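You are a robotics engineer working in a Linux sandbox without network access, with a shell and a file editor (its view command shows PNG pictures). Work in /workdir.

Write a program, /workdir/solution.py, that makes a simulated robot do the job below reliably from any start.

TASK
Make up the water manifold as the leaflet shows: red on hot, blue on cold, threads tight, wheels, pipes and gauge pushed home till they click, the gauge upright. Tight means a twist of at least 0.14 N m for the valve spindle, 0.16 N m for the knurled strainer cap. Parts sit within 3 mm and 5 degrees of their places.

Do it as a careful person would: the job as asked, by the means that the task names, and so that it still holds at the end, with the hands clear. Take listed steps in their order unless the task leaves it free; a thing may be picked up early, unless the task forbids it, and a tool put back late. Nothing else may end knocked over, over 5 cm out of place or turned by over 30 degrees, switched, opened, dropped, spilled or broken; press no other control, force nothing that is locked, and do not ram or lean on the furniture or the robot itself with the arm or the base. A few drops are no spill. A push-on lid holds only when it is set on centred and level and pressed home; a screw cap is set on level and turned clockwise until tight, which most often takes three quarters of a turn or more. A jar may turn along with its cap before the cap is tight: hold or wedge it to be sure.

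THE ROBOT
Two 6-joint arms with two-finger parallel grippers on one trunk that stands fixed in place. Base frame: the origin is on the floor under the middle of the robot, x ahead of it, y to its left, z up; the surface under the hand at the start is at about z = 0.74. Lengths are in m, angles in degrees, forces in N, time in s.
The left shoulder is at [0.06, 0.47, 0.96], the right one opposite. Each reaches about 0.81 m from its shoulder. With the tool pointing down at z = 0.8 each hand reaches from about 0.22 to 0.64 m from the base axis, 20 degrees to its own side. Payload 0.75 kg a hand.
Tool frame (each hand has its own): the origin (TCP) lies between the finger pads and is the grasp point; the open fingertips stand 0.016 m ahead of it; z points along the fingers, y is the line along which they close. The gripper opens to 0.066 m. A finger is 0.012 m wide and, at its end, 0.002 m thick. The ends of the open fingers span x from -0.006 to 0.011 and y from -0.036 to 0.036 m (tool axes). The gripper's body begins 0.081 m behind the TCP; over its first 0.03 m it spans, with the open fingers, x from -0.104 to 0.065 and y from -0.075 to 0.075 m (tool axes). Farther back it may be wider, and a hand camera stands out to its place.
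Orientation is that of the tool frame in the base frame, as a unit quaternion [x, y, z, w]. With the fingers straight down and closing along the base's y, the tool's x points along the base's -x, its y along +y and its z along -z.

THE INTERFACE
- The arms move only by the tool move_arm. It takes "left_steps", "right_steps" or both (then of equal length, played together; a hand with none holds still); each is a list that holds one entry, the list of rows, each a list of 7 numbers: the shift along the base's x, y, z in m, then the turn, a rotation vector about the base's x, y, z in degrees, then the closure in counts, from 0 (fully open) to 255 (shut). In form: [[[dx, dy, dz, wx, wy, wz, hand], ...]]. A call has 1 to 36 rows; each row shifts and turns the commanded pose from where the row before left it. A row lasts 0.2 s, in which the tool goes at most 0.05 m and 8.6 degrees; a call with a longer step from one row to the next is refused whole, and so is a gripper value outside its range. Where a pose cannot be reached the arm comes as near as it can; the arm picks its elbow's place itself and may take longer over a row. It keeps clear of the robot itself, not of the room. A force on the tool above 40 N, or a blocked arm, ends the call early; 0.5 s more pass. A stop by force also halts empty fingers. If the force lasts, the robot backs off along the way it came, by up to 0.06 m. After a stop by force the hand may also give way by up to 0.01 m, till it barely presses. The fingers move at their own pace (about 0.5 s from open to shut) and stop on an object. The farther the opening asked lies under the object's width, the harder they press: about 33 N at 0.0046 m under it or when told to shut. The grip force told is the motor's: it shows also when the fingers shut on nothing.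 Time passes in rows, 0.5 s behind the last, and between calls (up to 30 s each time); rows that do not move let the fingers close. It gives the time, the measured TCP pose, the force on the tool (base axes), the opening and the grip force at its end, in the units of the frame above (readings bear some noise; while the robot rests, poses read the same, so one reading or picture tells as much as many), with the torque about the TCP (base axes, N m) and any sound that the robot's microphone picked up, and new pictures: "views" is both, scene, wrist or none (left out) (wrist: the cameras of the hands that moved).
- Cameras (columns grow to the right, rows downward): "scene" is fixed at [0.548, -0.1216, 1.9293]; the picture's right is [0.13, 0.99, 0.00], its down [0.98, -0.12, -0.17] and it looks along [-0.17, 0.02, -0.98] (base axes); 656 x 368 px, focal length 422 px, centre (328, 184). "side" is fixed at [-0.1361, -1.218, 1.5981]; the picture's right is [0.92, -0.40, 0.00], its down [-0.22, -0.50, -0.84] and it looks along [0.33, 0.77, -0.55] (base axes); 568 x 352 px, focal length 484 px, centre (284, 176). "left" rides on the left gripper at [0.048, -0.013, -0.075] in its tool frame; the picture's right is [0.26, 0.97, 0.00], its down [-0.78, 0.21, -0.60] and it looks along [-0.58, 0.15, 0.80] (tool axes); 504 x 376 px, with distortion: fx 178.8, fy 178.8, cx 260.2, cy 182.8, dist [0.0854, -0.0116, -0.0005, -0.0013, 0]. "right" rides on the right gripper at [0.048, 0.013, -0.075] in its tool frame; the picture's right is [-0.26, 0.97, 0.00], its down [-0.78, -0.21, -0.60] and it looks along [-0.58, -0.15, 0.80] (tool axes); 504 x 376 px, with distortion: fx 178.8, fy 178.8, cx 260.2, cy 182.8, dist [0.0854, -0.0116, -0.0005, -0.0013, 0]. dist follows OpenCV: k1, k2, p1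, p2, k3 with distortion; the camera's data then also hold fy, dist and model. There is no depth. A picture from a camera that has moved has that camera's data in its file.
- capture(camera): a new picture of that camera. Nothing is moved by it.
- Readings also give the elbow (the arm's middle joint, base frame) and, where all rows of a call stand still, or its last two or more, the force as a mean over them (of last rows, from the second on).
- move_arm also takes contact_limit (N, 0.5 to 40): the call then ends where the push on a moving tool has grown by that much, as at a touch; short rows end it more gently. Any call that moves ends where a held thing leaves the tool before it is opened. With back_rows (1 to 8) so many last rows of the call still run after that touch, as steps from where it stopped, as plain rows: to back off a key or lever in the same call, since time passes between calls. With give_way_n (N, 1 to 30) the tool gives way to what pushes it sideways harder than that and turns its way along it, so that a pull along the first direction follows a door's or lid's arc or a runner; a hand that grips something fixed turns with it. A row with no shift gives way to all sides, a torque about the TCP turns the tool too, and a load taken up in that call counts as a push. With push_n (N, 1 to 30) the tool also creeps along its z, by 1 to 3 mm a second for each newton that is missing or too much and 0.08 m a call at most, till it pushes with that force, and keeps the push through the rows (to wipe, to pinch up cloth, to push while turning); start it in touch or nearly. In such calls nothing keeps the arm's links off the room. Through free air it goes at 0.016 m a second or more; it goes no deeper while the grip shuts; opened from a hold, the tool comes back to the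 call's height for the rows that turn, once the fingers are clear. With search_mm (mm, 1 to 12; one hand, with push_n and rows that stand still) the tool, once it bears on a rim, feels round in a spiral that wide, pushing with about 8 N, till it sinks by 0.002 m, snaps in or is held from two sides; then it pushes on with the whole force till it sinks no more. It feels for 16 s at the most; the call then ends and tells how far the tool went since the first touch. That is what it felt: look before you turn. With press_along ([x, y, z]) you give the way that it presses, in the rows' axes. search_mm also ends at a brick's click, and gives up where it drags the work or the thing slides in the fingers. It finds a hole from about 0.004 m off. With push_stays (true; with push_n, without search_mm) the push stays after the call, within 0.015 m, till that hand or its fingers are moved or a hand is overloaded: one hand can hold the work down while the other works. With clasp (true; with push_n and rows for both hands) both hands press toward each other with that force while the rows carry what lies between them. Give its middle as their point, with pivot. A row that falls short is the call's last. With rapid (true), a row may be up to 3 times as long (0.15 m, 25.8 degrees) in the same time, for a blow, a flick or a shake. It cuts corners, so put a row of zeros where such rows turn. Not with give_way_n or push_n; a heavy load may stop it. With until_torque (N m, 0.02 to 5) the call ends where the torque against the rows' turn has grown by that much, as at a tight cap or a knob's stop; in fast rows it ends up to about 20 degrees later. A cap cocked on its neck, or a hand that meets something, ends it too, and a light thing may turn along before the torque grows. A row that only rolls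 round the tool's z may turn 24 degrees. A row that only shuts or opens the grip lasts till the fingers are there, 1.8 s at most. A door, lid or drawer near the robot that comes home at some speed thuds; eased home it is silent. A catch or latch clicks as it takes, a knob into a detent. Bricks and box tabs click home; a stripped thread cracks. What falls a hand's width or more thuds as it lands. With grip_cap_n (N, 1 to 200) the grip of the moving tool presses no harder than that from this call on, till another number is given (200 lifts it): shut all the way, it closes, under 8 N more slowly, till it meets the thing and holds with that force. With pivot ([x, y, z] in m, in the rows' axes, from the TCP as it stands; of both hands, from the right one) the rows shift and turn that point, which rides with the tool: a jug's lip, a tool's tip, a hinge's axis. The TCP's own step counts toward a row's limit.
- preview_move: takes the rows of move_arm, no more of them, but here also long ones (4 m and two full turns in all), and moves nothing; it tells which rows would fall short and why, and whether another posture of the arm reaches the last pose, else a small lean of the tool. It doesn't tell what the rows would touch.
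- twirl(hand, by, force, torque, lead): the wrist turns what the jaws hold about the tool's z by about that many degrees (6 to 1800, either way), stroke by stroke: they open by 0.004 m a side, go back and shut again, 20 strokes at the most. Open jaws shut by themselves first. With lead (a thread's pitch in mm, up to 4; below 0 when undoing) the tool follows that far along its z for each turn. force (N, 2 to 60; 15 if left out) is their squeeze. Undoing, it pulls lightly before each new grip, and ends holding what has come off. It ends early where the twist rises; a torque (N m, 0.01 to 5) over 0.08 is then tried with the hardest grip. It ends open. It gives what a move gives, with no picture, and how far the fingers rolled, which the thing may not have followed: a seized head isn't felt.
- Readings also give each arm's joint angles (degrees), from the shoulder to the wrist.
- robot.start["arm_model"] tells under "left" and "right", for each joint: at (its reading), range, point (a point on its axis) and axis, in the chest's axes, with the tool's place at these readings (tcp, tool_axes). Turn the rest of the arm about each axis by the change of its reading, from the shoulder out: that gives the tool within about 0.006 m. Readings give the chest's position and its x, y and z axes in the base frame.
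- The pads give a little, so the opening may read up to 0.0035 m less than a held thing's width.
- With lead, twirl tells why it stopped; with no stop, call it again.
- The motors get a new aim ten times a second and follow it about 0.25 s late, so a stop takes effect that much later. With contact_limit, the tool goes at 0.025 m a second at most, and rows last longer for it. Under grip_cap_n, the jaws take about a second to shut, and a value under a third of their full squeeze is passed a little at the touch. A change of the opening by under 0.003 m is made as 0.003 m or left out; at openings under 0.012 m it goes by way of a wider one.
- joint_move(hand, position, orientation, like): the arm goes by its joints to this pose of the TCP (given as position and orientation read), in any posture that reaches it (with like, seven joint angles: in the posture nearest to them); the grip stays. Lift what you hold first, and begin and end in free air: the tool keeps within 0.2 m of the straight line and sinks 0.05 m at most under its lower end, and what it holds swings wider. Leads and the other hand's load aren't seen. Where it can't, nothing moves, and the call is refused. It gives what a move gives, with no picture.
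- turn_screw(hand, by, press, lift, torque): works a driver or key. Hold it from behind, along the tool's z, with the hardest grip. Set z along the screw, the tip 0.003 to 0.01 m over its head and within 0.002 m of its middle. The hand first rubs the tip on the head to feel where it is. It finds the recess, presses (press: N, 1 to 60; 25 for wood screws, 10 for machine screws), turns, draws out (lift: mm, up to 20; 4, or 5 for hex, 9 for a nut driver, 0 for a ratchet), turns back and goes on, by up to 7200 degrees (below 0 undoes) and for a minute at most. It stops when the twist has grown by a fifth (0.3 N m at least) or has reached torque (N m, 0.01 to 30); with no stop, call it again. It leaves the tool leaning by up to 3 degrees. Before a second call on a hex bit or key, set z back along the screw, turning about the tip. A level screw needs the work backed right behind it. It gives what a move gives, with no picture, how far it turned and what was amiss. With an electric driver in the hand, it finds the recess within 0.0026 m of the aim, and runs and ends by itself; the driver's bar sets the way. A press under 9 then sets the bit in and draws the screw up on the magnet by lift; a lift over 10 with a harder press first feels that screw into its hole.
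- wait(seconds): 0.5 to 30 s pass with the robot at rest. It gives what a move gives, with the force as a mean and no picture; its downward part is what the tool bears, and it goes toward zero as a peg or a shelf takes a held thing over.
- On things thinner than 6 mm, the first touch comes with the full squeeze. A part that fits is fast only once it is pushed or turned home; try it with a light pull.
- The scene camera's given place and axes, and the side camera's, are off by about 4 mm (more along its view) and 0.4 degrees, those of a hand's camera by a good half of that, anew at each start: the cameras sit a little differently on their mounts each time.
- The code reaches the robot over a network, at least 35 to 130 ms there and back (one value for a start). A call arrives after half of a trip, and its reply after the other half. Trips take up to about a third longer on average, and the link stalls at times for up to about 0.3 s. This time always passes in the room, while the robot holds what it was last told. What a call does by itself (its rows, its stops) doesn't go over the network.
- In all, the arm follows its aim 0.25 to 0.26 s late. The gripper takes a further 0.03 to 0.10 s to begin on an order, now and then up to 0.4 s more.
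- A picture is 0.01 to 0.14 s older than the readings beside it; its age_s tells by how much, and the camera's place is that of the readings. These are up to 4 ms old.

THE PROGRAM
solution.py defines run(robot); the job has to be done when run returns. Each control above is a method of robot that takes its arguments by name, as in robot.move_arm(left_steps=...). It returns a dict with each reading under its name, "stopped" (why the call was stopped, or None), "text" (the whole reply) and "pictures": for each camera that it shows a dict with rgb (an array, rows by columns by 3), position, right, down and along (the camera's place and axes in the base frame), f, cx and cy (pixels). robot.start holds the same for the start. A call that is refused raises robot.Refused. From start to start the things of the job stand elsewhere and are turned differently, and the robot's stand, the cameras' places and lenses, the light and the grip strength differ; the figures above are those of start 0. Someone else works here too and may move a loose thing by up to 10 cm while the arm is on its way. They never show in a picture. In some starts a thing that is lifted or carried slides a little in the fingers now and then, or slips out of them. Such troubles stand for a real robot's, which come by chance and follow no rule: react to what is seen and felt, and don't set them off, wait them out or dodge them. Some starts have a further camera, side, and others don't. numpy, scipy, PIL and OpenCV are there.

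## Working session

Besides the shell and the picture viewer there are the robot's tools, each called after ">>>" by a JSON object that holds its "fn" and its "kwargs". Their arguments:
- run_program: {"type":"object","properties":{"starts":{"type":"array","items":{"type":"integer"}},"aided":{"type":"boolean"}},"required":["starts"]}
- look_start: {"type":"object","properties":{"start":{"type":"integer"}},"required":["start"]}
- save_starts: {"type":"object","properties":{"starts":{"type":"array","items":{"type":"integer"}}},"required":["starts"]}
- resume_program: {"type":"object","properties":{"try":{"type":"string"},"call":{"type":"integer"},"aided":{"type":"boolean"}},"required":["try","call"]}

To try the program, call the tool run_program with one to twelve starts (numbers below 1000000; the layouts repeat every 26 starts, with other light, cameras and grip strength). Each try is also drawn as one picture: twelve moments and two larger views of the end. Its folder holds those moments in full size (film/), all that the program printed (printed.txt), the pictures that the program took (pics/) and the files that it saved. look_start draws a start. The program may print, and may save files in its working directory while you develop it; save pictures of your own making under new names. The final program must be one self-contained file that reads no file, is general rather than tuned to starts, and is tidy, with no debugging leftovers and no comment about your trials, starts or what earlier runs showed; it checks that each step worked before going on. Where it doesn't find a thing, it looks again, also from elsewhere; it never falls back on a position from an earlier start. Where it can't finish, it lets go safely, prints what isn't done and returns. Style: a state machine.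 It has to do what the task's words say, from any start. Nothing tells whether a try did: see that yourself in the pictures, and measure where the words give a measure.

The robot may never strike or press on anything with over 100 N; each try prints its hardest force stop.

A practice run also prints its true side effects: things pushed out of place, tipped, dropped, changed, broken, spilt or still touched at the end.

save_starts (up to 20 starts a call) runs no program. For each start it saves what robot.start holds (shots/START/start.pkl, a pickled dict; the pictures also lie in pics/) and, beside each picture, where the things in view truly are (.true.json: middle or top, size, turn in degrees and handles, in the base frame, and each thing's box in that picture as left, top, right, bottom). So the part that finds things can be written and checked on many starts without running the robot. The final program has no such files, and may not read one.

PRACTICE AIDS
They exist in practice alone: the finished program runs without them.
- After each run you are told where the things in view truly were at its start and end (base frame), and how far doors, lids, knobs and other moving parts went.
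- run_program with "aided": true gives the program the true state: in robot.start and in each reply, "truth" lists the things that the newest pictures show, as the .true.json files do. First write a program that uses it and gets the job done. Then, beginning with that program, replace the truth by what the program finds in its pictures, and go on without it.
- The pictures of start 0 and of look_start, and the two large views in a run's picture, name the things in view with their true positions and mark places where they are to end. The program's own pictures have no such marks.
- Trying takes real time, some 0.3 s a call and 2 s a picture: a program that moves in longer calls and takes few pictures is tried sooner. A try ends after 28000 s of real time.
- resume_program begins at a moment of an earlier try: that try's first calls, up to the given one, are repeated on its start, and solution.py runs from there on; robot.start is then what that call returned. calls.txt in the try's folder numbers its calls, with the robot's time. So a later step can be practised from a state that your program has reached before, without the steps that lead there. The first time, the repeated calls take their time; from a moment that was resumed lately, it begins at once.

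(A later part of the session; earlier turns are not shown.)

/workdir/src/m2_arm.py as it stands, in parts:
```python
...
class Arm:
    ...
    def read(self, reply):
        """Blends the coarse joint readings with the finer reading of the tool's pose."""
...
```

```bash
    R=F.robot; lib.print=say; os.makedirs('dv',exist_ok=True)
    def near(kind,p):
        ts=[t for t in R.truth if kind_of(t) is kind]
        return min(ts,key=lambda t:norm(np.array(t['centre'])-p)) if ts else None
    def err(kind,pose):
        m=pose.apply(kind.shape.middle); t=near(kind,m)
        return '' if not t else 'err %s tilt %d yaw %d'%((m-t['centre'])*1000,t['tilt'],t['yaw'])
    def keep(v,h):
        b=h.bench; d=dict(v.__dict__); d.pop('image'); d['rgb']=cv2.imencode('.png',v.rgb)[1]
        dump(dict(view=d,truth=R.truth,state=F.statename,job=F.job,held=h.held and (h.held.kind,h.held.pose),bench=b and {k:x for k,x in b.__dict__.items() if k!='calibration'},manifold=b and b.manifold),'dv/v%04d.pkl'%R.n)
    wrapm(Hands,'look',keep); wrapm(Hands,'overhead',keep)
    wrapm(Calibration,'sight',lambda r,c,v:log('  sight',R.n,v.source[0],r and (round(r.score,2),r.count)))
    wrapm(Calibration,'locate',lambda r,c,v,o:log('  locate',R.n,'FAIL' if r is c.manifold else (r.apply(c.manifold.local(v.tool.p))-v.tool.p)*1000))
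    wrapm(Search,'parts',lambda r,s,*a:log('  parts',R.n,*['%s%s%.2f%s'%(p.kind.name.split()[-1][:2],'*' if p.sure else '',p.score,'' if not R.truth else (lambda t:'?' if not t or norm(p.middle-t['centre'])>.012 else 'F' if angle_between(p.pose.axis,truth_pose(t).axis)>.3 else '')(near(p.kind,p.middle))) for p in r]))
    wrapm(lib,'find_held',lambda r,v,k,e,o:log('  held',R.n,'%.2f'%r.score,r.count,v.tool.R.T@(r.pose.p-e.p)*1000,v.tool.R.T@to_vector(r.pose.R@e.R.T)/DEG,err(k,r.pose)))
    wrapm(lib,'find_seated',lambda r,v,j,m,o:log('  seated',R.n,'%.2f'%r.score,r.count,r.pose and (m@j.seat).local(r.pose.p)*1000,r.pose and err(j.kind,r.pose)))
    wrapm(lib,'read_dial',lambda r,v,p:log('  dial',R.n,r and round(heading(r.R[:,0])/DEG,1),err(GAUGES,p)))
    wrapm(Hands,'align',lambda r,h,j:log('  in seat',r[0].local(h.held.pose.p)*1000,'tilt %.1f'%(angle_between(r[0].axis,h.held.pose.axis)/DEG)))
    wrapm(Hands,'seize',lambda r,h,k,p,t,w:log('  seize',R.n,'open %.1f'%(h.arm.opening*1000),(h.arm.tool.p-t.p)*1000,err(k,p)))
    wrapm(Hands,'sink',lambda r,h,*a:log('  sink',R.n,'%.1f'%(r*1000),*TRACE) or TRACE.clear())
    wrapm(Hands,'stroke',lambda r,h,*a:log('  stroke',R.n,round(r[0]/DEG),r[1],*TRACE) or TRACE.clear())
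    TRACE=[]
    def pressed(r,a,path,f,p):
        d=(a.tool.p-path[-1].p)*1000
        TRACE.append('F%.0f:%.1f/%.0f'%(norm(f),a.tool.p@unit(f)*1000%100,-np.array(a.reply[a.side+'_ft_force'])@unit(f)) if len(path)==2 else '%.1f/%.2f/%.1f'%(a.opening*1000,-a.torque@a.tool.axis,norm(d)))
    wrapm(Arm,'press',pressed)
    def brief(c):
        return 'none' if not c else '%s %.1f q%s'%(c.side,c.cost,np.round(c.q/DEG).astype(int))
    def fetched(c,b,j,f):
        t=c and c.part.pose@j.kind.grasps[c.grip]
        log('  fetch',j.name,brief(c),*(() if not c else ('direct' if c.direct else 'relay',(b.manifold.local(c.part.middle)*1000).round(),'w%.0f lean%.0f'%(j.kind.widths[c.grip]*1000,angle_between(t.axis,-Z)/DEG))))
    wrapm(lib,'plan_fetch',fetched)
    wrapm(lib,'plan_strokes',lambda c,*a:log('  strokes',brief(c),c and (round(c.lean/DEG),round(c.span/DEG))))
def drive(robot,checkpoint=None,stop=None,patch=None):
    if checkpoint:
        R=Rec(robot); F,name,R.n=load(checkpoint,R); state=getattr(F,name)
    else:
        R=Rec(robot); F=Fitter(R); state=F.set_up
    install(F); t0=time.time()
    if patch: state=patch(F) or state
    while state:
        F.statename=state.__name__
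        if F.statename not in ('scout',): dump((F,F.statename,R.n),'dv/s%04d_%s.pkl'%(R.n,F.statename))
        log('[%d t%.0f real%.0f cpu%.0f]'%(R.n,R.t,time.time()-t0,time.process_time()),F.statename,F.job.name if F.job else '')
        if stop and stop(F): break
        state=F.step(state)
    say('undone',[j.name for j in F.bench.jobs if not j.done],'calls',R.n,'real %.0f'%(time.time()-t0),'cpu %.0f'%time.process_time())
    return F
E
cat > exp/full.py <<'E'
import os
os.environ['OMP_NUM_THREADS']=os.environ['OPENBLAS_NUM_THREADS']='1'
from harness import *
def run(robot): drive(robot,stop=lambda F:F.mishaps>8)
E
./build.sh exp/full.py; python -c "
import sys; sys.path.insert(0,'dev'); import harness"; cat runs/024_start0/calls.txt | head -8
```

```text
/dev/vda        252G  2.3G   79G   3% /
1 2.2 s joint_move
2 4.4 s joint_move
3 4.4 s capture
4 7.2 s joint_move
5 7.4 s capture
6 10.2 s joint_move
7 10.3 s capture
8 13.6 s joint_move
```

>>> {"fn": "run_program", "kwargs": {"starts": [1,3], "aided": true}}

```text
start 1: the program ran to its end; ended at 1451 s after 1093 calls; force stops 0; side effects: none; picture: runs/026_start1/film.png
truly, at the start (base frame, m): mesh strainer middle [0.323, -0.399, 0.787], turned -103.0 degrees; valve spindle middle [0.357, -0.136, 0.752], turned 146.0 degrees; red handwheel middle [0.586, 0.413, 0.751], turned 175.0 degrees; red pipe tail middle [0.337, 0.287, 0.754], turned -90.0 degrees; valve spindle middle [0.42, 0.034, 0.752], turned 56.0 degrees; red handwheel middle [0.619, 0.211, 0.751], turned 167.0 degrees; red pipe tail middle [0.337, 0.381, 0.754], turned -90.0 degrees; valve spindle middle [0.284, -0.073, 0.752], turned 37.0 degrees; blue handwheel middle [0.617, 0.28, 0.751], turned 142.0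 degrees; blue pipe tail middle [0.337, 0.237, 0.754], turned -90.0 degrees; valve spindle middle [0.532, -0.273, 0.752], turned 88.0 degrees; blue handwheel middle [0.321, 0.01, 0.751], turned -75.0 degrees; blue pipe tail middle [0.337, 0.335, 0.754], turned -90.0 degrees; knurled strainer cap middle [0.394, -0.427, 0.773], turned -85.0 degrees; pressure gauge middle [0.507, -0.42, 0.763], turned -122.0 degrees
truly, at the end (base frame, m): mesh strainer middle [0.515, -0.19, 0.817], turned -89.0 degrees; valve spindle middle [0.515, -0.055, 0.828], turned 93.0 degrees; red handwheel middle [0.515, 0.09, 0.849], turned 120.0 degrees; red pipe tail middle [0.434, 0.09, 0.785], turned -90.0 degrees; valve spindle middle [0.515, 0.09, 0.828], turned 100.0 degrees; red handwheel middle [0.515, 0.155, 0.849], turned 152.0 degrees; red pipe tail middle [0.434, 0.155, 0.785], turned -90.0 degrees; valve spindle middle [0.515, 0.01, 0.828], turned 110.0 degrees; blue handwheel middle [0.515, -0.055, 0.849], turned 135.0 degrees; blue pipe tail middle [0.434, 0.01, 0.785], turned -90.0 degrees; valve spindle middle [0.515, 0.155, 0.828], turned 6.0 degrees; blue handwheel middle [0.515, 0.01, 0.849], turned 0.0 degrees; blue pipe tail middle [0.434, -0.055, 0.785], turned -90.0 degrees; knurled strainer cap middle [0.515, -0.19, 0.843], turned 112.0 degrees; pressure gauge middle [0.515, -0.122, 0.827], turned -90.0 degrees; folded orange t-shirt middle [0.445, 0.788, 0.769], turned -89.0 degrees
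pick: the left hand does not get to its goal
pick: the left hand does not get to its goal

start 3: the program ran to its end; ended at 1904 s after 1394 calls; force stops 0; side effects: none; picture: runs/026_start3/film.png
truly, at the start (base frame, m): mesh strainer middle [0.407, -0.393, 0.787], turned -101.0 degrees; valve spindle middle [0.372, -0.213, 0.752], turned -110.0 degrees; red handwheel middle [0.506, 0.39, 0.751], turned -129.0 degrees; red pipe tail middle [0.387, 0.287, 0.754], turned -90.0 degrees; valve spindle middle [0.441, -0.031, 0.752], turned 130.0 degrees; red handwheel middle [0.34, 0.127, 0.751], turned 102.0 degrees; red pipe tail middle [0.387, 0.381, 0.754], turned -90.0 degrees; valve spindle middle [0.682, -0.396, 0.752], turned 98.0 degrees; blue handwheel middle [0.456, 0.101, 0.751], turned -17.0 degrees; blue pipe tail middle [0.387, 0.237, 0.754], turned -90.0 degrees; valve spindle middle [0.536, -0.24, 0.752], turned 64.0 degrees; blue handwheel middle [0.573, 0.286, 0.751], turned 126.0 degrees; blue pipe tail middle [0.387, 0.335, 0.754], turned -90.0 degrees; knurled strainer cap middle [0.479, -0.415, 0.773], turned -64.0 degrees; pressure gauge middle [0.306, -0.316, 0.763], turned 166.0 degrees
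truly, at the end (base frame, m): mesh strainer middle [0.566, -0.19, 0.817], turned -60.0 degrees; valve spindle middle [0.565, 0.01, 0.828], turned 148.0 degrees; red handwheel middle [0.565, 0.155, 0.849], turned -60.0 degrees; red pipe tail middle [0.484, 0.155, 0.785], turned -90.0 degrees; valve spindle middle [0.565, -0.055, 0.828], turned 94.0 degrees; red handwheel middle [0.565, 0.09, 0.849], turned 150.0 degrees; red pipe tail middle [0.484, 0.09, 0.785], turned -90.0 degrees; valve spindle middle [0.565, 0.09, 0.828], turned 110.0 degrees; blue handwheel middle [0.565, 0.01, 0.849], turned -89.0 degrees; blue pipe tail middle [0.484, -0.055, 0.785], turned -90.0 degrees; valve spindle middle [0.565, 0.155, 0.828], turned -90.0 degrees; blue handwheel middle [0.565, -0.055, 0.849], turned 64.0 degrees; blue pipe tail middle [0.484, 0.01, 0.785], turned -90.0 degrees; knurled strainer cap middle [0.565, -0.19, 0.843], turned 32.0 degrees; pressure gauge middle [0.565, -0.122, 0.827], turned -90.0 degrees
pick: the spindle is not where it was
pick: the spindle is not where it was
insert: the left arm stopped (left hand): the held thing left the tool; the commanded pose is now the measured one
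pick: the strainer is not where it was
```

View /workdir/runs/026_start1/film.png

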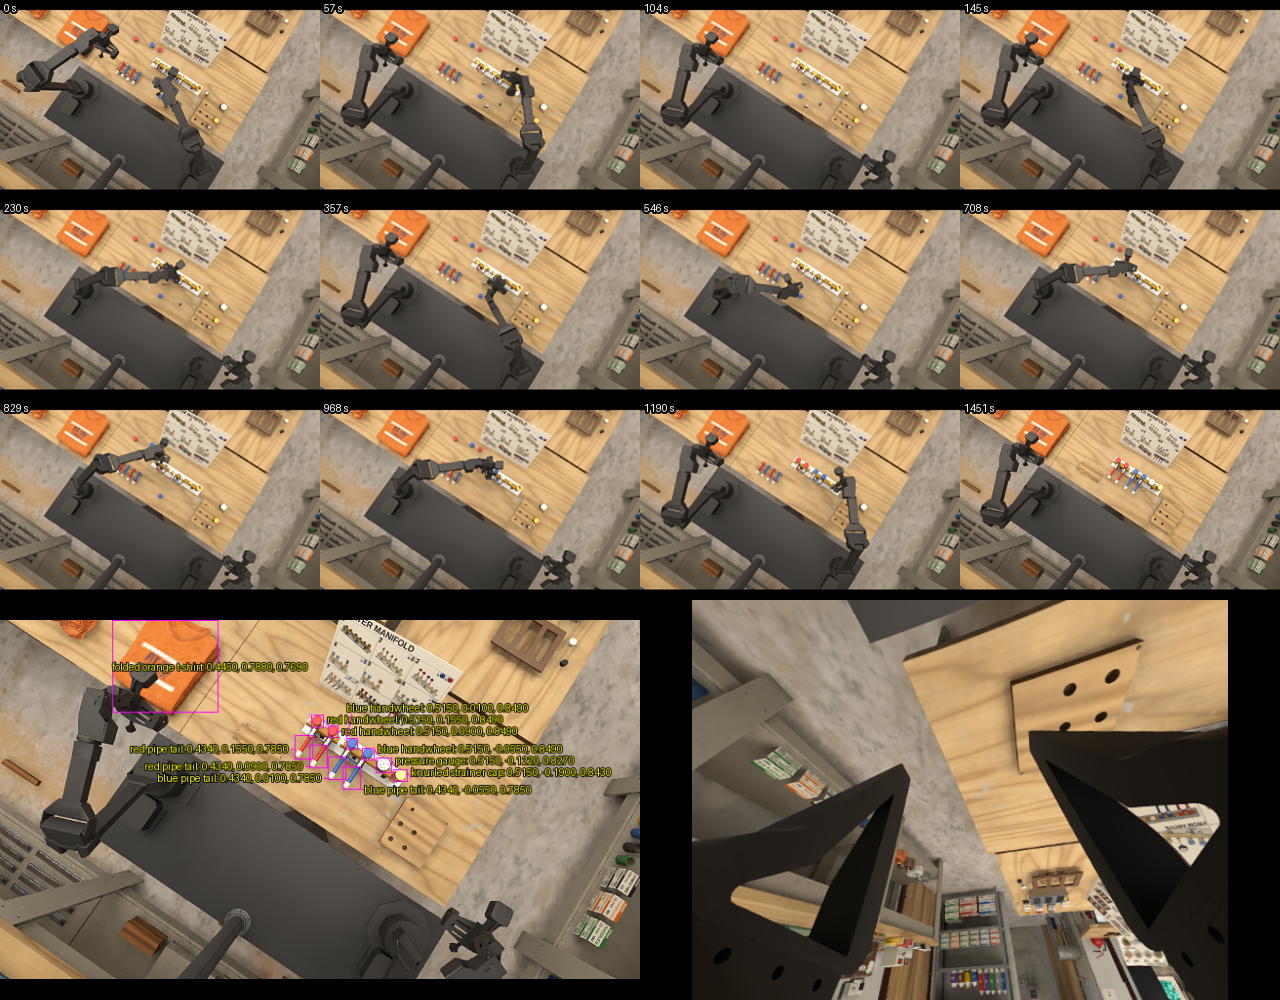

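```bash
cd /workdir/runs/026_start1; cat printed.txt; wc log.txt; head -150 log.txt | cut -c1-220
```

```text
pick: the left hand does not get to its goal
pick: the left hand does not get to its goal
  541  5153 28561 log.txt
[0 t0 real0 cpu0] set_up 
[3 t4 real5 cpu1] calibrate 
  sight 5 left (0.62, 903)
  sight 7 left (0.73, 348)
  sight 9 left (0.68, 1197)
  sight 11 left (0.63, 1176)
  sight 13 left (0.62, 873)
  sight 15 left (0.63, 859)
  sight 17 left (0.61, 1123)
  sight 20 right (0.74, 812)
  sight 22 right (0.81, 330)
  sight 24 right (0.77, 908)
  sight 26 right (0.68, 795)
  sight 28 right (0.65, 1064)
  sight 30 right (0.66, 873)
  sight 33 right (0.69, 1101)
[33 t71 real83 cpu5] survey 
  parts 35 wh0.91 wh0.81 wh0.79 wh0.79 ca0.76 pi0.74 pi0.74 pi0.73 pi0.73 st0.70 ga0.67 sp0.66 sp0.56 sp0.52 sp0.52 ga0.31? ga0.27? sp0.27? pi0.27? st0.26? pi0.18?
[35 t74 real90 cpu8] scout 
  parts 37 wh*0.87 sp*0.57 sp*0.47 wh0.40? sp0.37 pi0.32?
[37 t80 real97 cpu9] scout 
  parts 40 wh*0.93 wh*0.83
[40 t85 real104 cpu9] scout 
  parts 42 wh*0.81
[42 t88 real108 cpu10] scout 
  parts 45 ca*0.69 st0.43 ga0.36? st0.35? ga0.31? ga0.30?
[45 t94 real115 cpu10] scout 
  parts 48 pi*0.77 pi*0.68 pi*0.64 pi*0.62 sp0.28?
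[48 t100 real122 cpu12] scout 
  parts 51 ca*0.87 ga0.63 st*0.51 ga0.26?
[51 t106 real129 cpu12] scout 
  parts 55 ga*0.85
[55 t111 real136 cpu13] scout 
  parts 59 sp*0.67 sp*0.64 wh0.28
[59 t117 real143 cpu14] scout 
  parts 63 sp*0.66 sp0.61
[63 t121 real148 cpu14] scout 
[63 t121 real148 cpu14] choose 
  fetch spindle 3 right 3.8 q[ 43  32 103  53  54  60] direct [-231. -230.   13.] w25 lean40
[63 t121 real148 cpu15] pick spindle 3
  parts 68 wh*0.85 sp*0.70 sp*0.65 sp0.30
  seize 77 open 26.4 [ 0.6  0.3 -0.3] err [ 2.7 -1.1 -0.1] tilt 90 yaw 37
  held 79 0.81 167 [ 0.5 -0.2  0.3] [-0.  -0.  -0.7] err [ 2.3 -0.7 -0.6] tilt 90 yaw 37
[79 t137 real168 cpu16] insert spindle 3
  held 83 0.73 184 [-1.4  0.7  0.5] [ 0.5 -0.1  1. ] err [ 3.1  1.3 -0.2] tilt 0 yaw 104
  locate 83 [ 0.4 -0.2  0.1]
  in seat [-2.1  0.3 23.5] tilt 0.5
  held 85 0.81 183 [-0.1  0.  -0.6] [ 0.1 -0.4 -0.1] err [ 2.8  1.4 -0.1] tilt 1 yaw 104
  locate 85 [ 0.1 -0.2  0.2]
  in seat [-3.  -0.7  5.4] tilt 0.6
  held 87 0.76 183 [-0.1  0.1  0. ] [0.1 0.3 0. ] err [ 1.9  1.  -0.2] tilt 1 yaw 104
  locate 87 [0.4 0.1 0.3]
  in seat [-1.4 -0.5  0.2] tilt 0.8
  sink 92 7.1 F2:58.8/4 F5:62.7/7 F5:62.9/13
  held 93 0.72 143 [-0.6 -0.   0.4] [-4.   0.6 -3.8] err [ 2.1  1.  -0.3] tilt 0 yaw 110
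  locate 93 [0.5 0.  0.1]
  in seat [-0.1 -0.3 -6.7] tilt 0.6
[96 t154 real193 cpu17] screw spindle 3
  strokes left 3.3 q[-50  51  56  19  48 -39] (30, 60)
  locate 100 [ 0.4 -0.5  0.2]
  stroke 105 60 False 23.3/-0.07/1.0 23.3/-0.01/1.3
  stroke 110 60 False 23.3/-0.07/1.5 23.3/-0.06/2.0
  stroke 115 60 False 23.3/-0.10/0.8 23.3/-0.03/0.6
  stroke 120 60 False 23.3/-0.01/1.5 23.3/-0.02/1.3
  stroke 125 60 False 23.3/-0.02/1.1 23.3/0.02/1.6
  stroke 130 60 False 23.3/-0.04/1.7 23.3/-0.08/1.8
  stroke 135 60 False 23.3/-0.09/0.7 23.3/-0.04/0.7
  stroke 140 60 False 23.3/-0.04/0.7 23.3/0.02/1.3
  stroke 145 60 False 23.3/-0.04/0.9 23.3/-0.02/0.9
  stroke 150 60 False 23.3/-0.02/1.3 23.3/-0.02/1.6
  stroke 155 60 False 23.3/-0.07/1.2 23.3/-0.04/1.3
  stroke 160 60 False 23.3/-0.06/1.4 23.3/-0.09/1.8
  stroke 165 60 False 23.3/-0.07/0.9 23.3/-0.08/1.2
  stroke 170 60 False 23.3/-0.05/0.9 23.3/-0.02/1.0
  stroke 175 60 False 23.3/-0.02/2.8 23.3/-0.04/2.9
  stroke 180 60 False 23.3/-0.09/1.1 23.3/0.01/1.2
  stroke 185 60 False 23.3/-0.02/1.2 23.3/-0.02/1.3
  stroke 190 60 True 23.3/0.05/1.5 25.0/0.23/0.9
  stroke 194 30 True 26.4/0.02/1.5
[196 t323 real407 cpu18] inspect spindle 3
  locate 201 [0.2 0.3 0. ]
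  seated 201 0.75 174 [  0.2  -0.  -12.1] err [2.  1.4 0.2] tilt 0 yaw 110
>> spindle 3: done
[201 t328 real413 cpu18] choose spindle 3
  fetch spindle 4 right 7.1 q[49 47 66 -3 91 -6] direct [-158. -290.   13.] w25 lean25
[201 t328 real414 cpu18] pick spindle 4
  parts 205 sp*0.79 sp0.58 sp*0.53 wh0.30?
  seize 210 open 26.4 [ 0.5  1.  -1. ] err [2.7 1.1 0.1] tilt 90 yaw 146
  held 212 0.76 142 [-0.4  0.3  0.4] [-0.4  0.2 -1.3] err [ 3.   0.9 -1.2] tilt 90 yaw 146
[212 t341 real429 cpu19] insert spindle 4
  held 216 0.74 152 [-1.2 -0.4  0.5] [1.3 1.6 1.6] err [3.6 0.7 0.5] tilt 1 yaw 89
  locate 216 [ 0.5 -0.1  0.2]
  in seat [ 0.6  0.9 30. ] tilt 1.6
  held 218 0.75 153 [ 0.  -0.2 -0.6] [0.3 0.3 0.1] err [ 3.7  0.5 -0.1] tilt 2 yaw 89
  locate 218 [ 0.3 -0.2  0.5]
  in seat [-0.8 -1.7  8.2] tilt 0.7
  held 220 0.76 153 [ 0.3  0.2 -0.1] [0.1 0.4 0.3] err [2.8 1.  0.2] tilt 2 yaw 89
  locate 220 [ 0.4 -0.3  0.4]
  in seat [1.3 2.3 5.6] tilt 0.8
  sink 228 6.7 F2:60.5/-1 F2:63.8/4 F2:63.9/7 F5:64.1/13 F8:64.0/16 F11:64.0/19
  held 229 0.77 125 [-0.7  0.   0.6] [-4.2  0.3 -2. ] err [3.2 0.9 0.3] tilt 0 yaw 93
  locate 229 [ 0.7 -0.1  0.5]
  in seat [ 0.6 -0.3 -6.4] tilt 0.3
[232 t361 real461 cpu20] screw spindle 4
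  strokes right 2.8 q[ 38  47  62  17  51 -40] (25, 60)
  locate 237 [-0.2 -0.   0.4]
  stroke 242 60 False 26.4/-0.05/3.1 26.4/-0.06/2.6
  stroke 247 60 False 26.4/-0.03/1.7 26.3/0.00/1.5
  stroke 252 60 False 24.6/0.01/1.5 23.3/-0.02/0.8
  stroke 257 60 False 23.3/-0.02/1.4 23.3/0.01/1.6
  stroke 262 60 False 23.3/-0.06/1.3 23.3/-0.05/1.6
  stroke 267 60 False 23.3/-0.01/1.4 23.3/-0.02/1.2
  stroke 272 60 False 23.3/0.01/1.5 23.3/-0.02/1.5
  stroke 277 60 False 23.3/-0.05/1.2 23.3/-0.06/1.1
  stroke 282 60 False 23.3/-0.01/1.2 23.3/-0.02/1.4
  stroke 287 60 False 23.3/-0.04/0.9 23.3/-0.07/1.1
  stroke 292 60 False 23.3/-0.01/1.1 23.3/-0.04/0.9
  stroke 297 60 False 23.3/-0.02/1.2 23.3/-0.07/1.1
  stroke 302 60 False 23.3/-0.00/0.8 23.3/-0.01/0.7
  stroke 307 60 False 23.3/-0.05/1.8 23.3/-0.10/1.4
  stroke 312 60 False 23.3/-0.06/1.4 23.3/-0.03/1.4
  stroke 317 60 False 23.3/-0.03/1.0 23.3/-0.04/1.3
  stroke 322 60 False 23.3/0.02/1.5 23.3/-0.05/1.7
  stroke 327 60 True 23.4/0.12/2.0 26.4/0.16/2.6
  stroke 332 60 True 24.4/-0.14/2.4 26.4/0.14/1.7
[334 t523 real654 cpu21] inspect spindle 4
  locate 339 [0.1 0.2 0.3]
  seated 339 0.62 156 [  0.   -0.1 -12. ] err [2.  1.2 0.5] tilt 0 yaw 93
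>> spindle 4: done
[339 t528 real659 cpu21] choose spindle 4
  fetch spindle 2 left 8.9 q[-53  40  79  10  43 -29] relay [ -95. -122.   13.] w25 lean20
[339 t528 real662 cpu25] pick spindle 2
  parts 343 sp*0.62
  seize 348 open 26.4 [-0.2  0.3 -0.6] err [ 2.4  1.  -0.3] tilt 90 yaw 56
  held 350 0.72 158 [-0.2  0.8  0.1] [-0.5  0.2  0.4] err [ 2.5  0.1 -0.5] tilt 90 yaw 56
[350 t544 real678 cpu25] lay spindle 2
  held 352 0.77 162 [-0.6 -0.9 -0.2] [ 0.2  0.4 -0.7] err [ 1.4  0.7 -0.6] tilt 89 yaw 149
[357 t552 real689 cpu26] choose spindle 2
  fetch spindle 2 left 4.9 q[-40  31  99 -39  51 -74] direct [-176.  -55.   13.] w25 lean30
[357 t552 real690 cpu26] pick spindle 2
  parts 361 wh*0.90 sp*0.71 pi*0.60 pi0.46
  seize 366 open 26.4 [ 0.6 -0.8  0.3] err [ 2.5  1.4 -0.1] tilt 90 yaw 149
  held 368 0.77 154 [-0.5 -0.5  0.9] [-0.3 -0.5  0.8] err [ 2.2  0.7 -1.1] tilt 90 yaw 150
[368 t563 real702 cpu27] insert spindle 2
  held 371 0.72 145 [1.7 0.3 1.9] [-0.4  2.  -1.2] err [ 3.7  1.3 -0.5] tilt 1 yaw 91
  locate 371 [ 0.5 -0.2 -0.3]
  in seat [ 0.2  1.  26.6] tilt 2.1
  held 373 0.68 145 [-0.1  0.  -0.2] [ 0.3  0.1 -0.1] err [ 3.6  1.4 -0.2] tilt 1 yaw 91
  locate 373 [ 0.5  0.1 -0. ]
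  in seat [-0.3  1.1  8.5] tilt 0.5
```

```bash
cd /workdir; cat > dev/lg.py <<'E'
"""lg.py RUN [from to] : compact log"""
import sys,re
run=sys.argv[1]; a,b=(int(sys.argv[2]),int(sys.argv[3])) if len(sys.argv)>3 else (0,10**9)
n=0; line=''; L=open(f'/workdir/runs/{run}/log.txt').read().split('\n')
for i,l in enumerate(L):
    m=re.match(r'\[(\d+) t(\d+) real(\d+) cpu(\d+)\] (\w+) ?(.*)',l)
    if m: n=int(m[1])
    if not a<=n<=b: continue
    w=l.split()
    if m:
        if m[5] in('choose','survey','recover'): print(line); line=''
        line+=' [%s %s]'%(m[1],m[5]) if m[5]!='scout' else '.'
    elif not w: continue
    elif w[0]=='fetch': line+=' '+re.sub(r' +',' ',re.sub(r'q\[.*?\]','',l[8:]))
    elif w[0]=='strokes': line+=' '+re.sub(r' +',' ',re.sub(r'q\[.*?\]','',l[10:]))
    elif w[0]=='held': line+=' h'+w[2][1:]
    elif w[0]=='in' : line+=re.sub(r' +',' ',l[9:l.index(']')+1]).replace('[ ','[').strip() if i+1<len(L) and L[i+1].split()[:1] in (['sink'],['!']) or L[i-3].split()[:1]==['sink'] else ''
    elif w[0]=='sink': line+=' sink%s(%s)'%(w[2],w[-1].split(':')[0]+'/'+w[-1].split('/')[-1])
    elif w[0]=='stroke': line+=' T(%s)'%w[-1] if w[3]=='True' else '-'
    elif w[0]=='seated': line+=' seated '+w[2]+' '+(re.sub(r' +',' ',l[l.index('['):l.index(']')+1]) if '[' in l else '')
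    elif w[0]=='dial': line+=' dial %s/%s'%(w[2],w[-1])
    elif w[0]=='locate' and 'FAIL' in l: line+=' NOLOC'
    elif w[0]=='!': line+=' snap' if l.strip().endswith('heard: snap') and len(w)==5 else ' !'+l[4:150]
    elif w[0]=='refused': line+=' refused'
    elif w[0]=='>>': line+=' OK' if l.endswith(': done') else ' >>'+l[3:130]
print(line)
E
python dev/lg.py 026_start1 339 2000; echo; python dev/lg.py 026_start3
```

```text
 [339 choose] spindle 2 left 8.9 relay [ -95. -122. 13.] w25 lean20 [339 pick] h.72 [350 lay] h.77
 [357 choose] spindle 2 left 4.9 direct [-176. -55. 13.] w25 lean30 [357 pick] h.77 [368 insert] h.72 h.68 h.68[0.7 -1.8 4.7] sink7.1(F8/13) h.61[0.5 -0.3 -6.6] [385 screw] left 1.7 (20, 120)-------- T(26.3/0.22/1.9) T(25.7/0.27/5.5) [463 inspect] seated 0.67 [ 0. 0.1 -12. ] OK
 [467 choose] spindle 1 right 8.8 relay [ 18. -428. 13.] w25 lean0 [467 pick] h.72 [482 lay] h.75
 [491 choose] spindle 1 left 3.7 direct [-117. -196. 13.] w25 lean40 [491 pick] >>pick: the left hand does not get to its goal
 [503 recover]
 [506 survey].
 [508 choose] spindle 1 left 4.2 direct [-119. -198. 13.] w25 lean35 [508 pick] >>pick: the left hand does not get to its goal
 [519 recover]
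 [522 survey].
 [524 choose] spindle 1 left 4.1 direct [-119. -198. 13.] w25 lean35 [524 pick] h.81 [534 insert] h.75 h.79 h.75[-0.6 0.9 3.3] sink7.0(F11/19) h.67[0.1 0.7 -6.8] [553 screw] left 0.6 (0, 180)----- T(23.4/0.29/1.1) T(26.7/0.20/1.9) [618 inspect] seated 0.68 [ 0.2 0. -12.2] OK
 [622 choose] blue wheel 3 left 0.9 direct [-193. -146. 12.] w36 lean35 [622 pick] h.78 [633 insert] h.82 h.85 h.84[-0.3 -0.5 2.8] sink11.2(F5/13) h.82[-0.4 0.6 -10.8] [646 push] snap sink12.5(F14/18) [653 inspect] seated 0.88 [ -0. -0.1 -12.5] OK
 [656 choose] blue wheel 4 left 6.8 direct [103. 124. 12.] w36 lean40 [656 pick] h.79 [672 insert] h.87 h.83 h.79[-0.4 0. 1.1] sink10.5(F5/7) h.82[-0.6 1.4 -10.3] [685 push] snap sink12.5(F11/21) [691 inspect] seated 0.87 [ 0. 0.1 -12.5] OK
 [694 choose] red wheel 2 left 0.7 direct [ 71. 258. 12.] w36 lean15 [694 pick] h.82 [707 insert] h.74 h.73 h.74[-1.2 1.7 0.7] sink11.4(F5/5) h.73[-0.2 0.3 -11.5] [722 push] snap sink13.0(F26/20) [733 inspect] seated 0.86 [ 0.1 -0.1 -12.4] OK
 [736 choose] red wheel 1 left 1.6 direct [105. 55. 12.] w36 lean20 [736 pick] h.73 [751 insert] h.78 h.71 h.69[-0.8 -0.8 5. ] sink11.6(F5/12) h.72[0.5 0.3 -11.6] [764 push] snap sink13.2(F17/21) [772 inspect] seated 0.86 [ -0.1 0.1 -12.6] OK
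 [776 choose] strainer right 1.0 direct [-191. -555. 48.] w22 lean14 [776 pick] h.80 [787 insert] h.84 h.81 h.86[-0.3 0.8 2.4] sink36.4(F5/9) h.88[-0. -1.1 -35.9] [807 inspect] seated 0.83 [ 0.1 -0.2 -39.1] OK
 [811 choose] strainer cap right 0.5 direct [-121. -582. 34.] w38 lean15 [811 pick] h.86 [821 insert] h.86 h.85 h.86[-0.3 0.1 2.2] sink8.5(F11/14) h.85[0.6 -1. -9.4] [839 screw] right 0.1 (0, 180)------ T(38.9/0.57/1.0) T(38.7/0.46/3.9) [906 inspect] seated 0.81 [ 0.6 0.2 -14.5] OK
 [911 choose] dial -122.0/-122 gauge right 0.5 direct [ -8. -575. 23.] w49 lean20 [914 pick] h.76 [923 insert] h.68 h.70 h.66[-0.8 -0.4 3.6] sink11.8(F2/5) h.70[-0.4 -0.6 -11.3] [935 push] snap sink13.2(F14/21) [942 inspect] seated 0.86 [ 0.3 0.1 -13.6] dial -90.0/-90 OK
 [945 choose] blue pipe 3 left 1.6 direct [-178. 83. 14.] w20 lean5 [945 pick] h.76 [960 insert] h.76 h.76 h.77[-3.5 1.4 4.5] sink15.2(F2/10) h.74[0.5 0.4 -15.5] [973 push] snap sink20.9(F17/33) [982 inspect] seated 0.68 [ 0.3 -0.3 -17.4] OK
 [986 choose] blue pipe 4 left 4.9 direct [-179. 181. 13.] w20 lean5 [986 pick] h.80 [996 insert] h.75 h.70 h.72[-1.1 1.9 2.9] sink15.3(F2/14) h.68[1. -0.3 -15.6] [1012 push] snap sink17.0(F17/29) [1020 inspect] seated 0.80 [ 0.4 -0. -15.4] OK
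 [1024 choose] red pipe 2 left 0.8 direct [-179. 132. 14.] w20 lean0 [1024 pick] h.79 [1038 insert] h.67 h.75 h.76[-1.6 0.6 3.1] sink15.6(F2/11) h.68[0.4 0. -16. ] [1050 push] snap sink18.5(F11/5) [1057 inspect] seated 0.75 [ 0.5 -0.1 -17.1] OK
 [1061 choose] red pipe 1 left 1.5 direct [-179. 228. 13.] w20 lean0 [1061 pick] h.71 [1071 insert] h.75 h.76 h.68[-0.5 -0.4 4.1] sink17.2(F2/13) h.62[0.1 -0.1 -17.6] [1084 push] snap sink18.3(F8/15) [1089 inspect] seated 0.72 [ 0.4 -0.2 -15.6] OK
 [1092 choose] [1092 finish] >>undone [] calls 1093 real 1796 cpu 73

 [0 set_up] [3 calibrate]
 [33 survey].....................
 [98 choose] spindle 3 right 5.0 direct [-194. -367. 13.] w25 lean45 [98 pick] >>pick: the spindle is not where it was
 [102 choose] spindle 3 right 5.6 direct [-188. -370. 12.] w25 lean30 [102 pick] >>pick: the spindle is not where it was
 [106 choose] spindle 3 right 4.4 direct [-195. -366. 13.] w25 lean45 [106 pick] h.72 [117 insert] h.63 h.64 h.64[-0. -1.6 -0.2] sink6.6(F11/22) h.66[0.3 0.3 -5.8] [136 screw] left 4.2 (40, 60)------------------ T(24.5/0.17/1.2) T(24.5/0.23/2.1) [242 inspect] seated 0.72 [ 0.2 0. -11.8] OK
 [247 choose] spindle 4 right 7.8 relay [-123. -185. 12.] w25 lean10 [247 pick] h.69 [258 lay] h.71
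 [265 choose] spindle 4 right 3.7 direct [-179. -196. 13.] w25 lean40 [265 pick] h.78 [276 insert] h.74 h.68 h.72[-0.1 -0.8 2.9] sink7.0(F11/18) h.64[-0.8 -0.2 -6.7] [295 screw] right 3.2 (30, 60)----------------- T(26.5/0.19/1.8) T(26.5/0.21/1.7) [397 inspect] seated 0.76 [ -0.1 -0.1 -11.8] OK
 [401 choose] spindle 2 right 8.7 relay [ 117. -552. 12.] w25 lean20 [401 pick] h.78 [413 lay] h.77
 [422 choose] spindle 2 left 4.3 direct [-179. -116. 13.] w25 lean35 [422 pick] h.77 [433 insert] h.81 h.74 h.78[-0.8 0.2 1.9] sink6.8(F11/17) h.73[0.6 0.1 -6.8] [453 screw] left 2.8 (25, 60)------------------ T(26.7/0.18/1.4) T(26.7/0.17/1.1) [557 inspect] seated 0.72 [ 0.2 -0.3 -11.8] OK
 [562 choose] spindle 1 right 10.1 relay [ -30. -394. 13.] w46 lean17 [562 pick] h.73 [573 lay] h.80
 [581 choose] spindle 1 left 4.4 direct [-259. -115. 13.] w25 lean40 [581 pick] h.74 [594 insert] !595 joint_move stopped (left hand): the held thing left the tool; the commanded pose is now the measured one stopped (left hand): the held thing l >>insert: the left arm stopped (left hand): the held thing left the tool; the commanded pose is now the measured one
 [595 recover]
 [598 survey]..
 [603 choose] spindle 1 right 11.4 relay [-235. -60. 13.] w46 lean29 [603 pick]
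 [607 choose] spindle 1 left 9.4 relay [-234. -58. 13.] w25 lean10 [607 pick]
 [611 choose] spindle 1 left 11.6 relay [-235. -60. 13.] w25 lean20 [611 pick] h.78 [621 lay] h.77
 [628 choose] spindle 1 left 4.6 direct [-179. -116. 13.] w25 lean40 [628 pick] h.68 [639 insert] h.59 h.64 h.69[-1.9 1.5 2.6] sink5.8(F11/22) h.63[0. -0.1 -5. ] [658 screw] left 2.1 (20, 120)-------- T(23.5/0.28/1.8) T(26.7/0.21/2.3) [731 inspect] seated 0.65 [ -0.1 0.4 -11.9] OK
 [736 choose] blue wheel 3 left 1.0 direct [-110. -56. 12.] w36 lean40 [736 pick] h.86 [748 insert] h.83 h.81 h.78[-0.5 0.2 4.8] sink-0.5(F11/20) h.72[0.7 0.9 1. ] h.81 h.78[1.7 -2.5 6.8] sink10.8(F8/9) h.72[-1.4 1.6 -9.9] [772 push] snap sink12.4(F8/18) [777 inspect] seated 0.79 [ -0.2 0.4 -11.9] OK
 [780 choose] blue wheel 4 left 4.4 relay [ 7. 130. 12.] w36 lean0 [780 pick] h.81 [796 lay] h.86
 [805 choose] blue wheel 4 right 0.9 direct [-219. -156. 12.] w36 lean35 [805 pick] h.78 [818 insert] h.81 h.76 h.70[-0.6 -0.2 1.7] sink-1.7(F11/11) h.72[-0.9 1.1 2.5] h.78 h.73[0.3 0.4 7.1] sink-2.2(F11/14) h.72[1.5 0.4 2.3] h.74 h.73[2.5 1.4 2.4] sink-1.5(F11/16) h.77[0.4 0.4 2. ] h.74 h.74[-0.1 2.3 4.8] sink-1.8(F11/14) h.75[1. 1.8 2.3] h.76 h.76[-0.5 -2.2 3.8] sink10.1(F2/10) h.65[-3.2 -0.5 -9.3] h.75 h.75[0.4 -2.5 4. ] sink-1.2(F11/11) h.80[0.1 -1. 2.5] h.81 h.76[1.6 3.6 4.3] sink-2.0(F11/18) h.78[3. 2. 2.3] h.75 h.76[-1.7 2.7 4.1] sink-1.7(F11/16) h.74[-0.3 3.4 2.3] h.80 h.75[-2.6 -0.6 1.8] sink-0.5(F11/18) h.75[-2.4 0.4 1.3] snap h.71[-2.8 -1.8 -11.4] !922 move_arm  heard: pop h.72[0.1 -1.8 9.6] sink10.2(F2/7) h.71[-2.6 -0.7 -9.8] [928 push] snap sink11.3(F11/17) [934 inspect] seated 0.82 [ -0.8 0.2 -11.7] OK
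 [937 choose] red wheel 2 left 0.8 direct [-232. -18. 12.] w36 lean25 [937 pick] h.75 [948 insert] h.77 h.69 h.73[-0.3 -1.7 4.5] sink10.6(F2/3) h.73[-0.4 1.1 -10.4] [960 push] snap sink12.9(F11/22) [966 inspect] seated 0.80 [ -0.3 -0.1 -12.1] OK
 [969 choose] red wheel 1 left 0.8 direct [-59. 234. 12.] w36 lean20 [969 pick] h.80 [980 insert] h.67 h.70 h.70[0.8 -0.2 5.3] sink11.3(F2/4) h.69[-0.6 1.1 -10.9] [992 push] snap sink13.3(F14/15) [999 inspect] seated 0.75 [ -0.2 -0.3 -12.3] OK
 [1002 choose] strainer right 1.0 direct [-306. -251. 28.] w22 lean15 [1002 pick] >>pick: the strainer is not where it was
 [1006 choose] strainer right 1.0 direct [-160. -548. 47.] w22 lean15 [1006 pick] h.74 [1015 insert] [1015 lay] h.78
 [1022 choose] strainer right 1.0 direct [-219. -156. 28.] w22 lean15 [1022 pick] h.79 [1032 insert] [1032 lay] h.75
 [1039 choose] strainer right 1.0 direct [-219. -156. 28.] w22 lean15 [1039 pick] h.79 [1049 insert] h.78 h.76 h.77[2.8 0.4 6.8] sink36.7(F5/2) h.88[0.5 -0.7 -36. ] [1069 inspect] seated 0.82 [ 0.2 0.1 -39.3] OK
 [1072 choose] strainer cap right 0.5 direct [ -87. -570. 33.] w38 lean15 [1072 pick] h.87 [1087 insert] h.79 h.82 h.82[-1.3 -0.5 3.9] sink11.2(F8/13) h.83[0.1 -0.4 -10.1] [1104 screw] right 1.3 (5, 180)------ T(39.3/0.36/1.8) T(39.0/0.31/5.9) [1171 inspect] seated 0.79 [ 0.2 -0.1 -14.2] OK
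 [1176 choose] dial 166.0/166 gauge right 3.0 direct [-260. -471. 23.] w49 lean15 [1178 pick] h.68 [1187 insert] h.67 h.66 h.70[-1.4 -1.3 -0.5] sink12.3(F2/9) h.69[0.2 -0.2 -12.2] [1199 push] snap sink14.1(F14/24) [1206 inspect] seated 0.81 [ -0.1 0.1 -13.6] dial -90.3/-90 OK
 [1209 choose] blue pipe 3 left 2.1 direct [-180. 179. 14.] w20 lean0 [1209 pick] h.85 [1220 insert] h.75 h.73 h.74[-2.1 3. 3.6] sink16.9(F2/13) h.65[-0.7 0.5 -16.7] [1235 push] snap sink19.2(F11/26) [1241 inspect] seated 0.66 [ 0.3 -0.3 -17.4] OK
 [1244 choose] blue pipe 4 left 3.8 direct [-180. 80. 13.] w20 lean30 [1244 pick] h.77 [1254 insert] h.67 h.70 h.74[-0.4 1. 2. ] sink3.1(F11/17) h.76[-0.1 -0.3 -3.1] h.78 h.70[0.8 -2.2 3. ] sink5.6(F11/23) h.83[0.2 -0.3 -6.5] h.78 h.76[-2.2 1.6 4.2] sink16.9(F2/10) h.84[3.9 0.1 -17. ] h.76 h.78[0.4 3.3 4.5] sink16.5(F2/10) h.75[2.6 -0. -16.7] [1304 push] snap sink24.6(F17/30) [1313 inspect] seated 0.79 [ 0.3 0.1 -15.4] OK
 [1317 choose] red pipe 2 left 0.9 direct [-180. 228. 13.] w20 lean1 [1317 pick] h.73 [1327 insert] h.76 h.76 h.75[1.6 -0. 3.1] sink17.1(F2/14) h.67[-0.4 0.8 -16.7] [1343 push] snap sink18.8(F11/17) [1349 inspect] seated 0.72 [ 0.2 -0.2 -15.8] OK
 [1352 choose] red pipe 1 left 0.8 direct [-180. 130. 13.] w20 lean5 [1352 pick] h.74 [1366 insert] h.70 h.74 h.75[0. 0. 3.5] sink17.2(F2/12) h.74[-0.3 0.7 -16.8] [1381 push] snap sink19.2(F17/34) [1389 inspect] seated 0.73 [ 0.3 -0.1 -15.2] OK
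 [1393 choose] [1393 finish] >>undone [] calls 1394 real 2361 cpu 152
```

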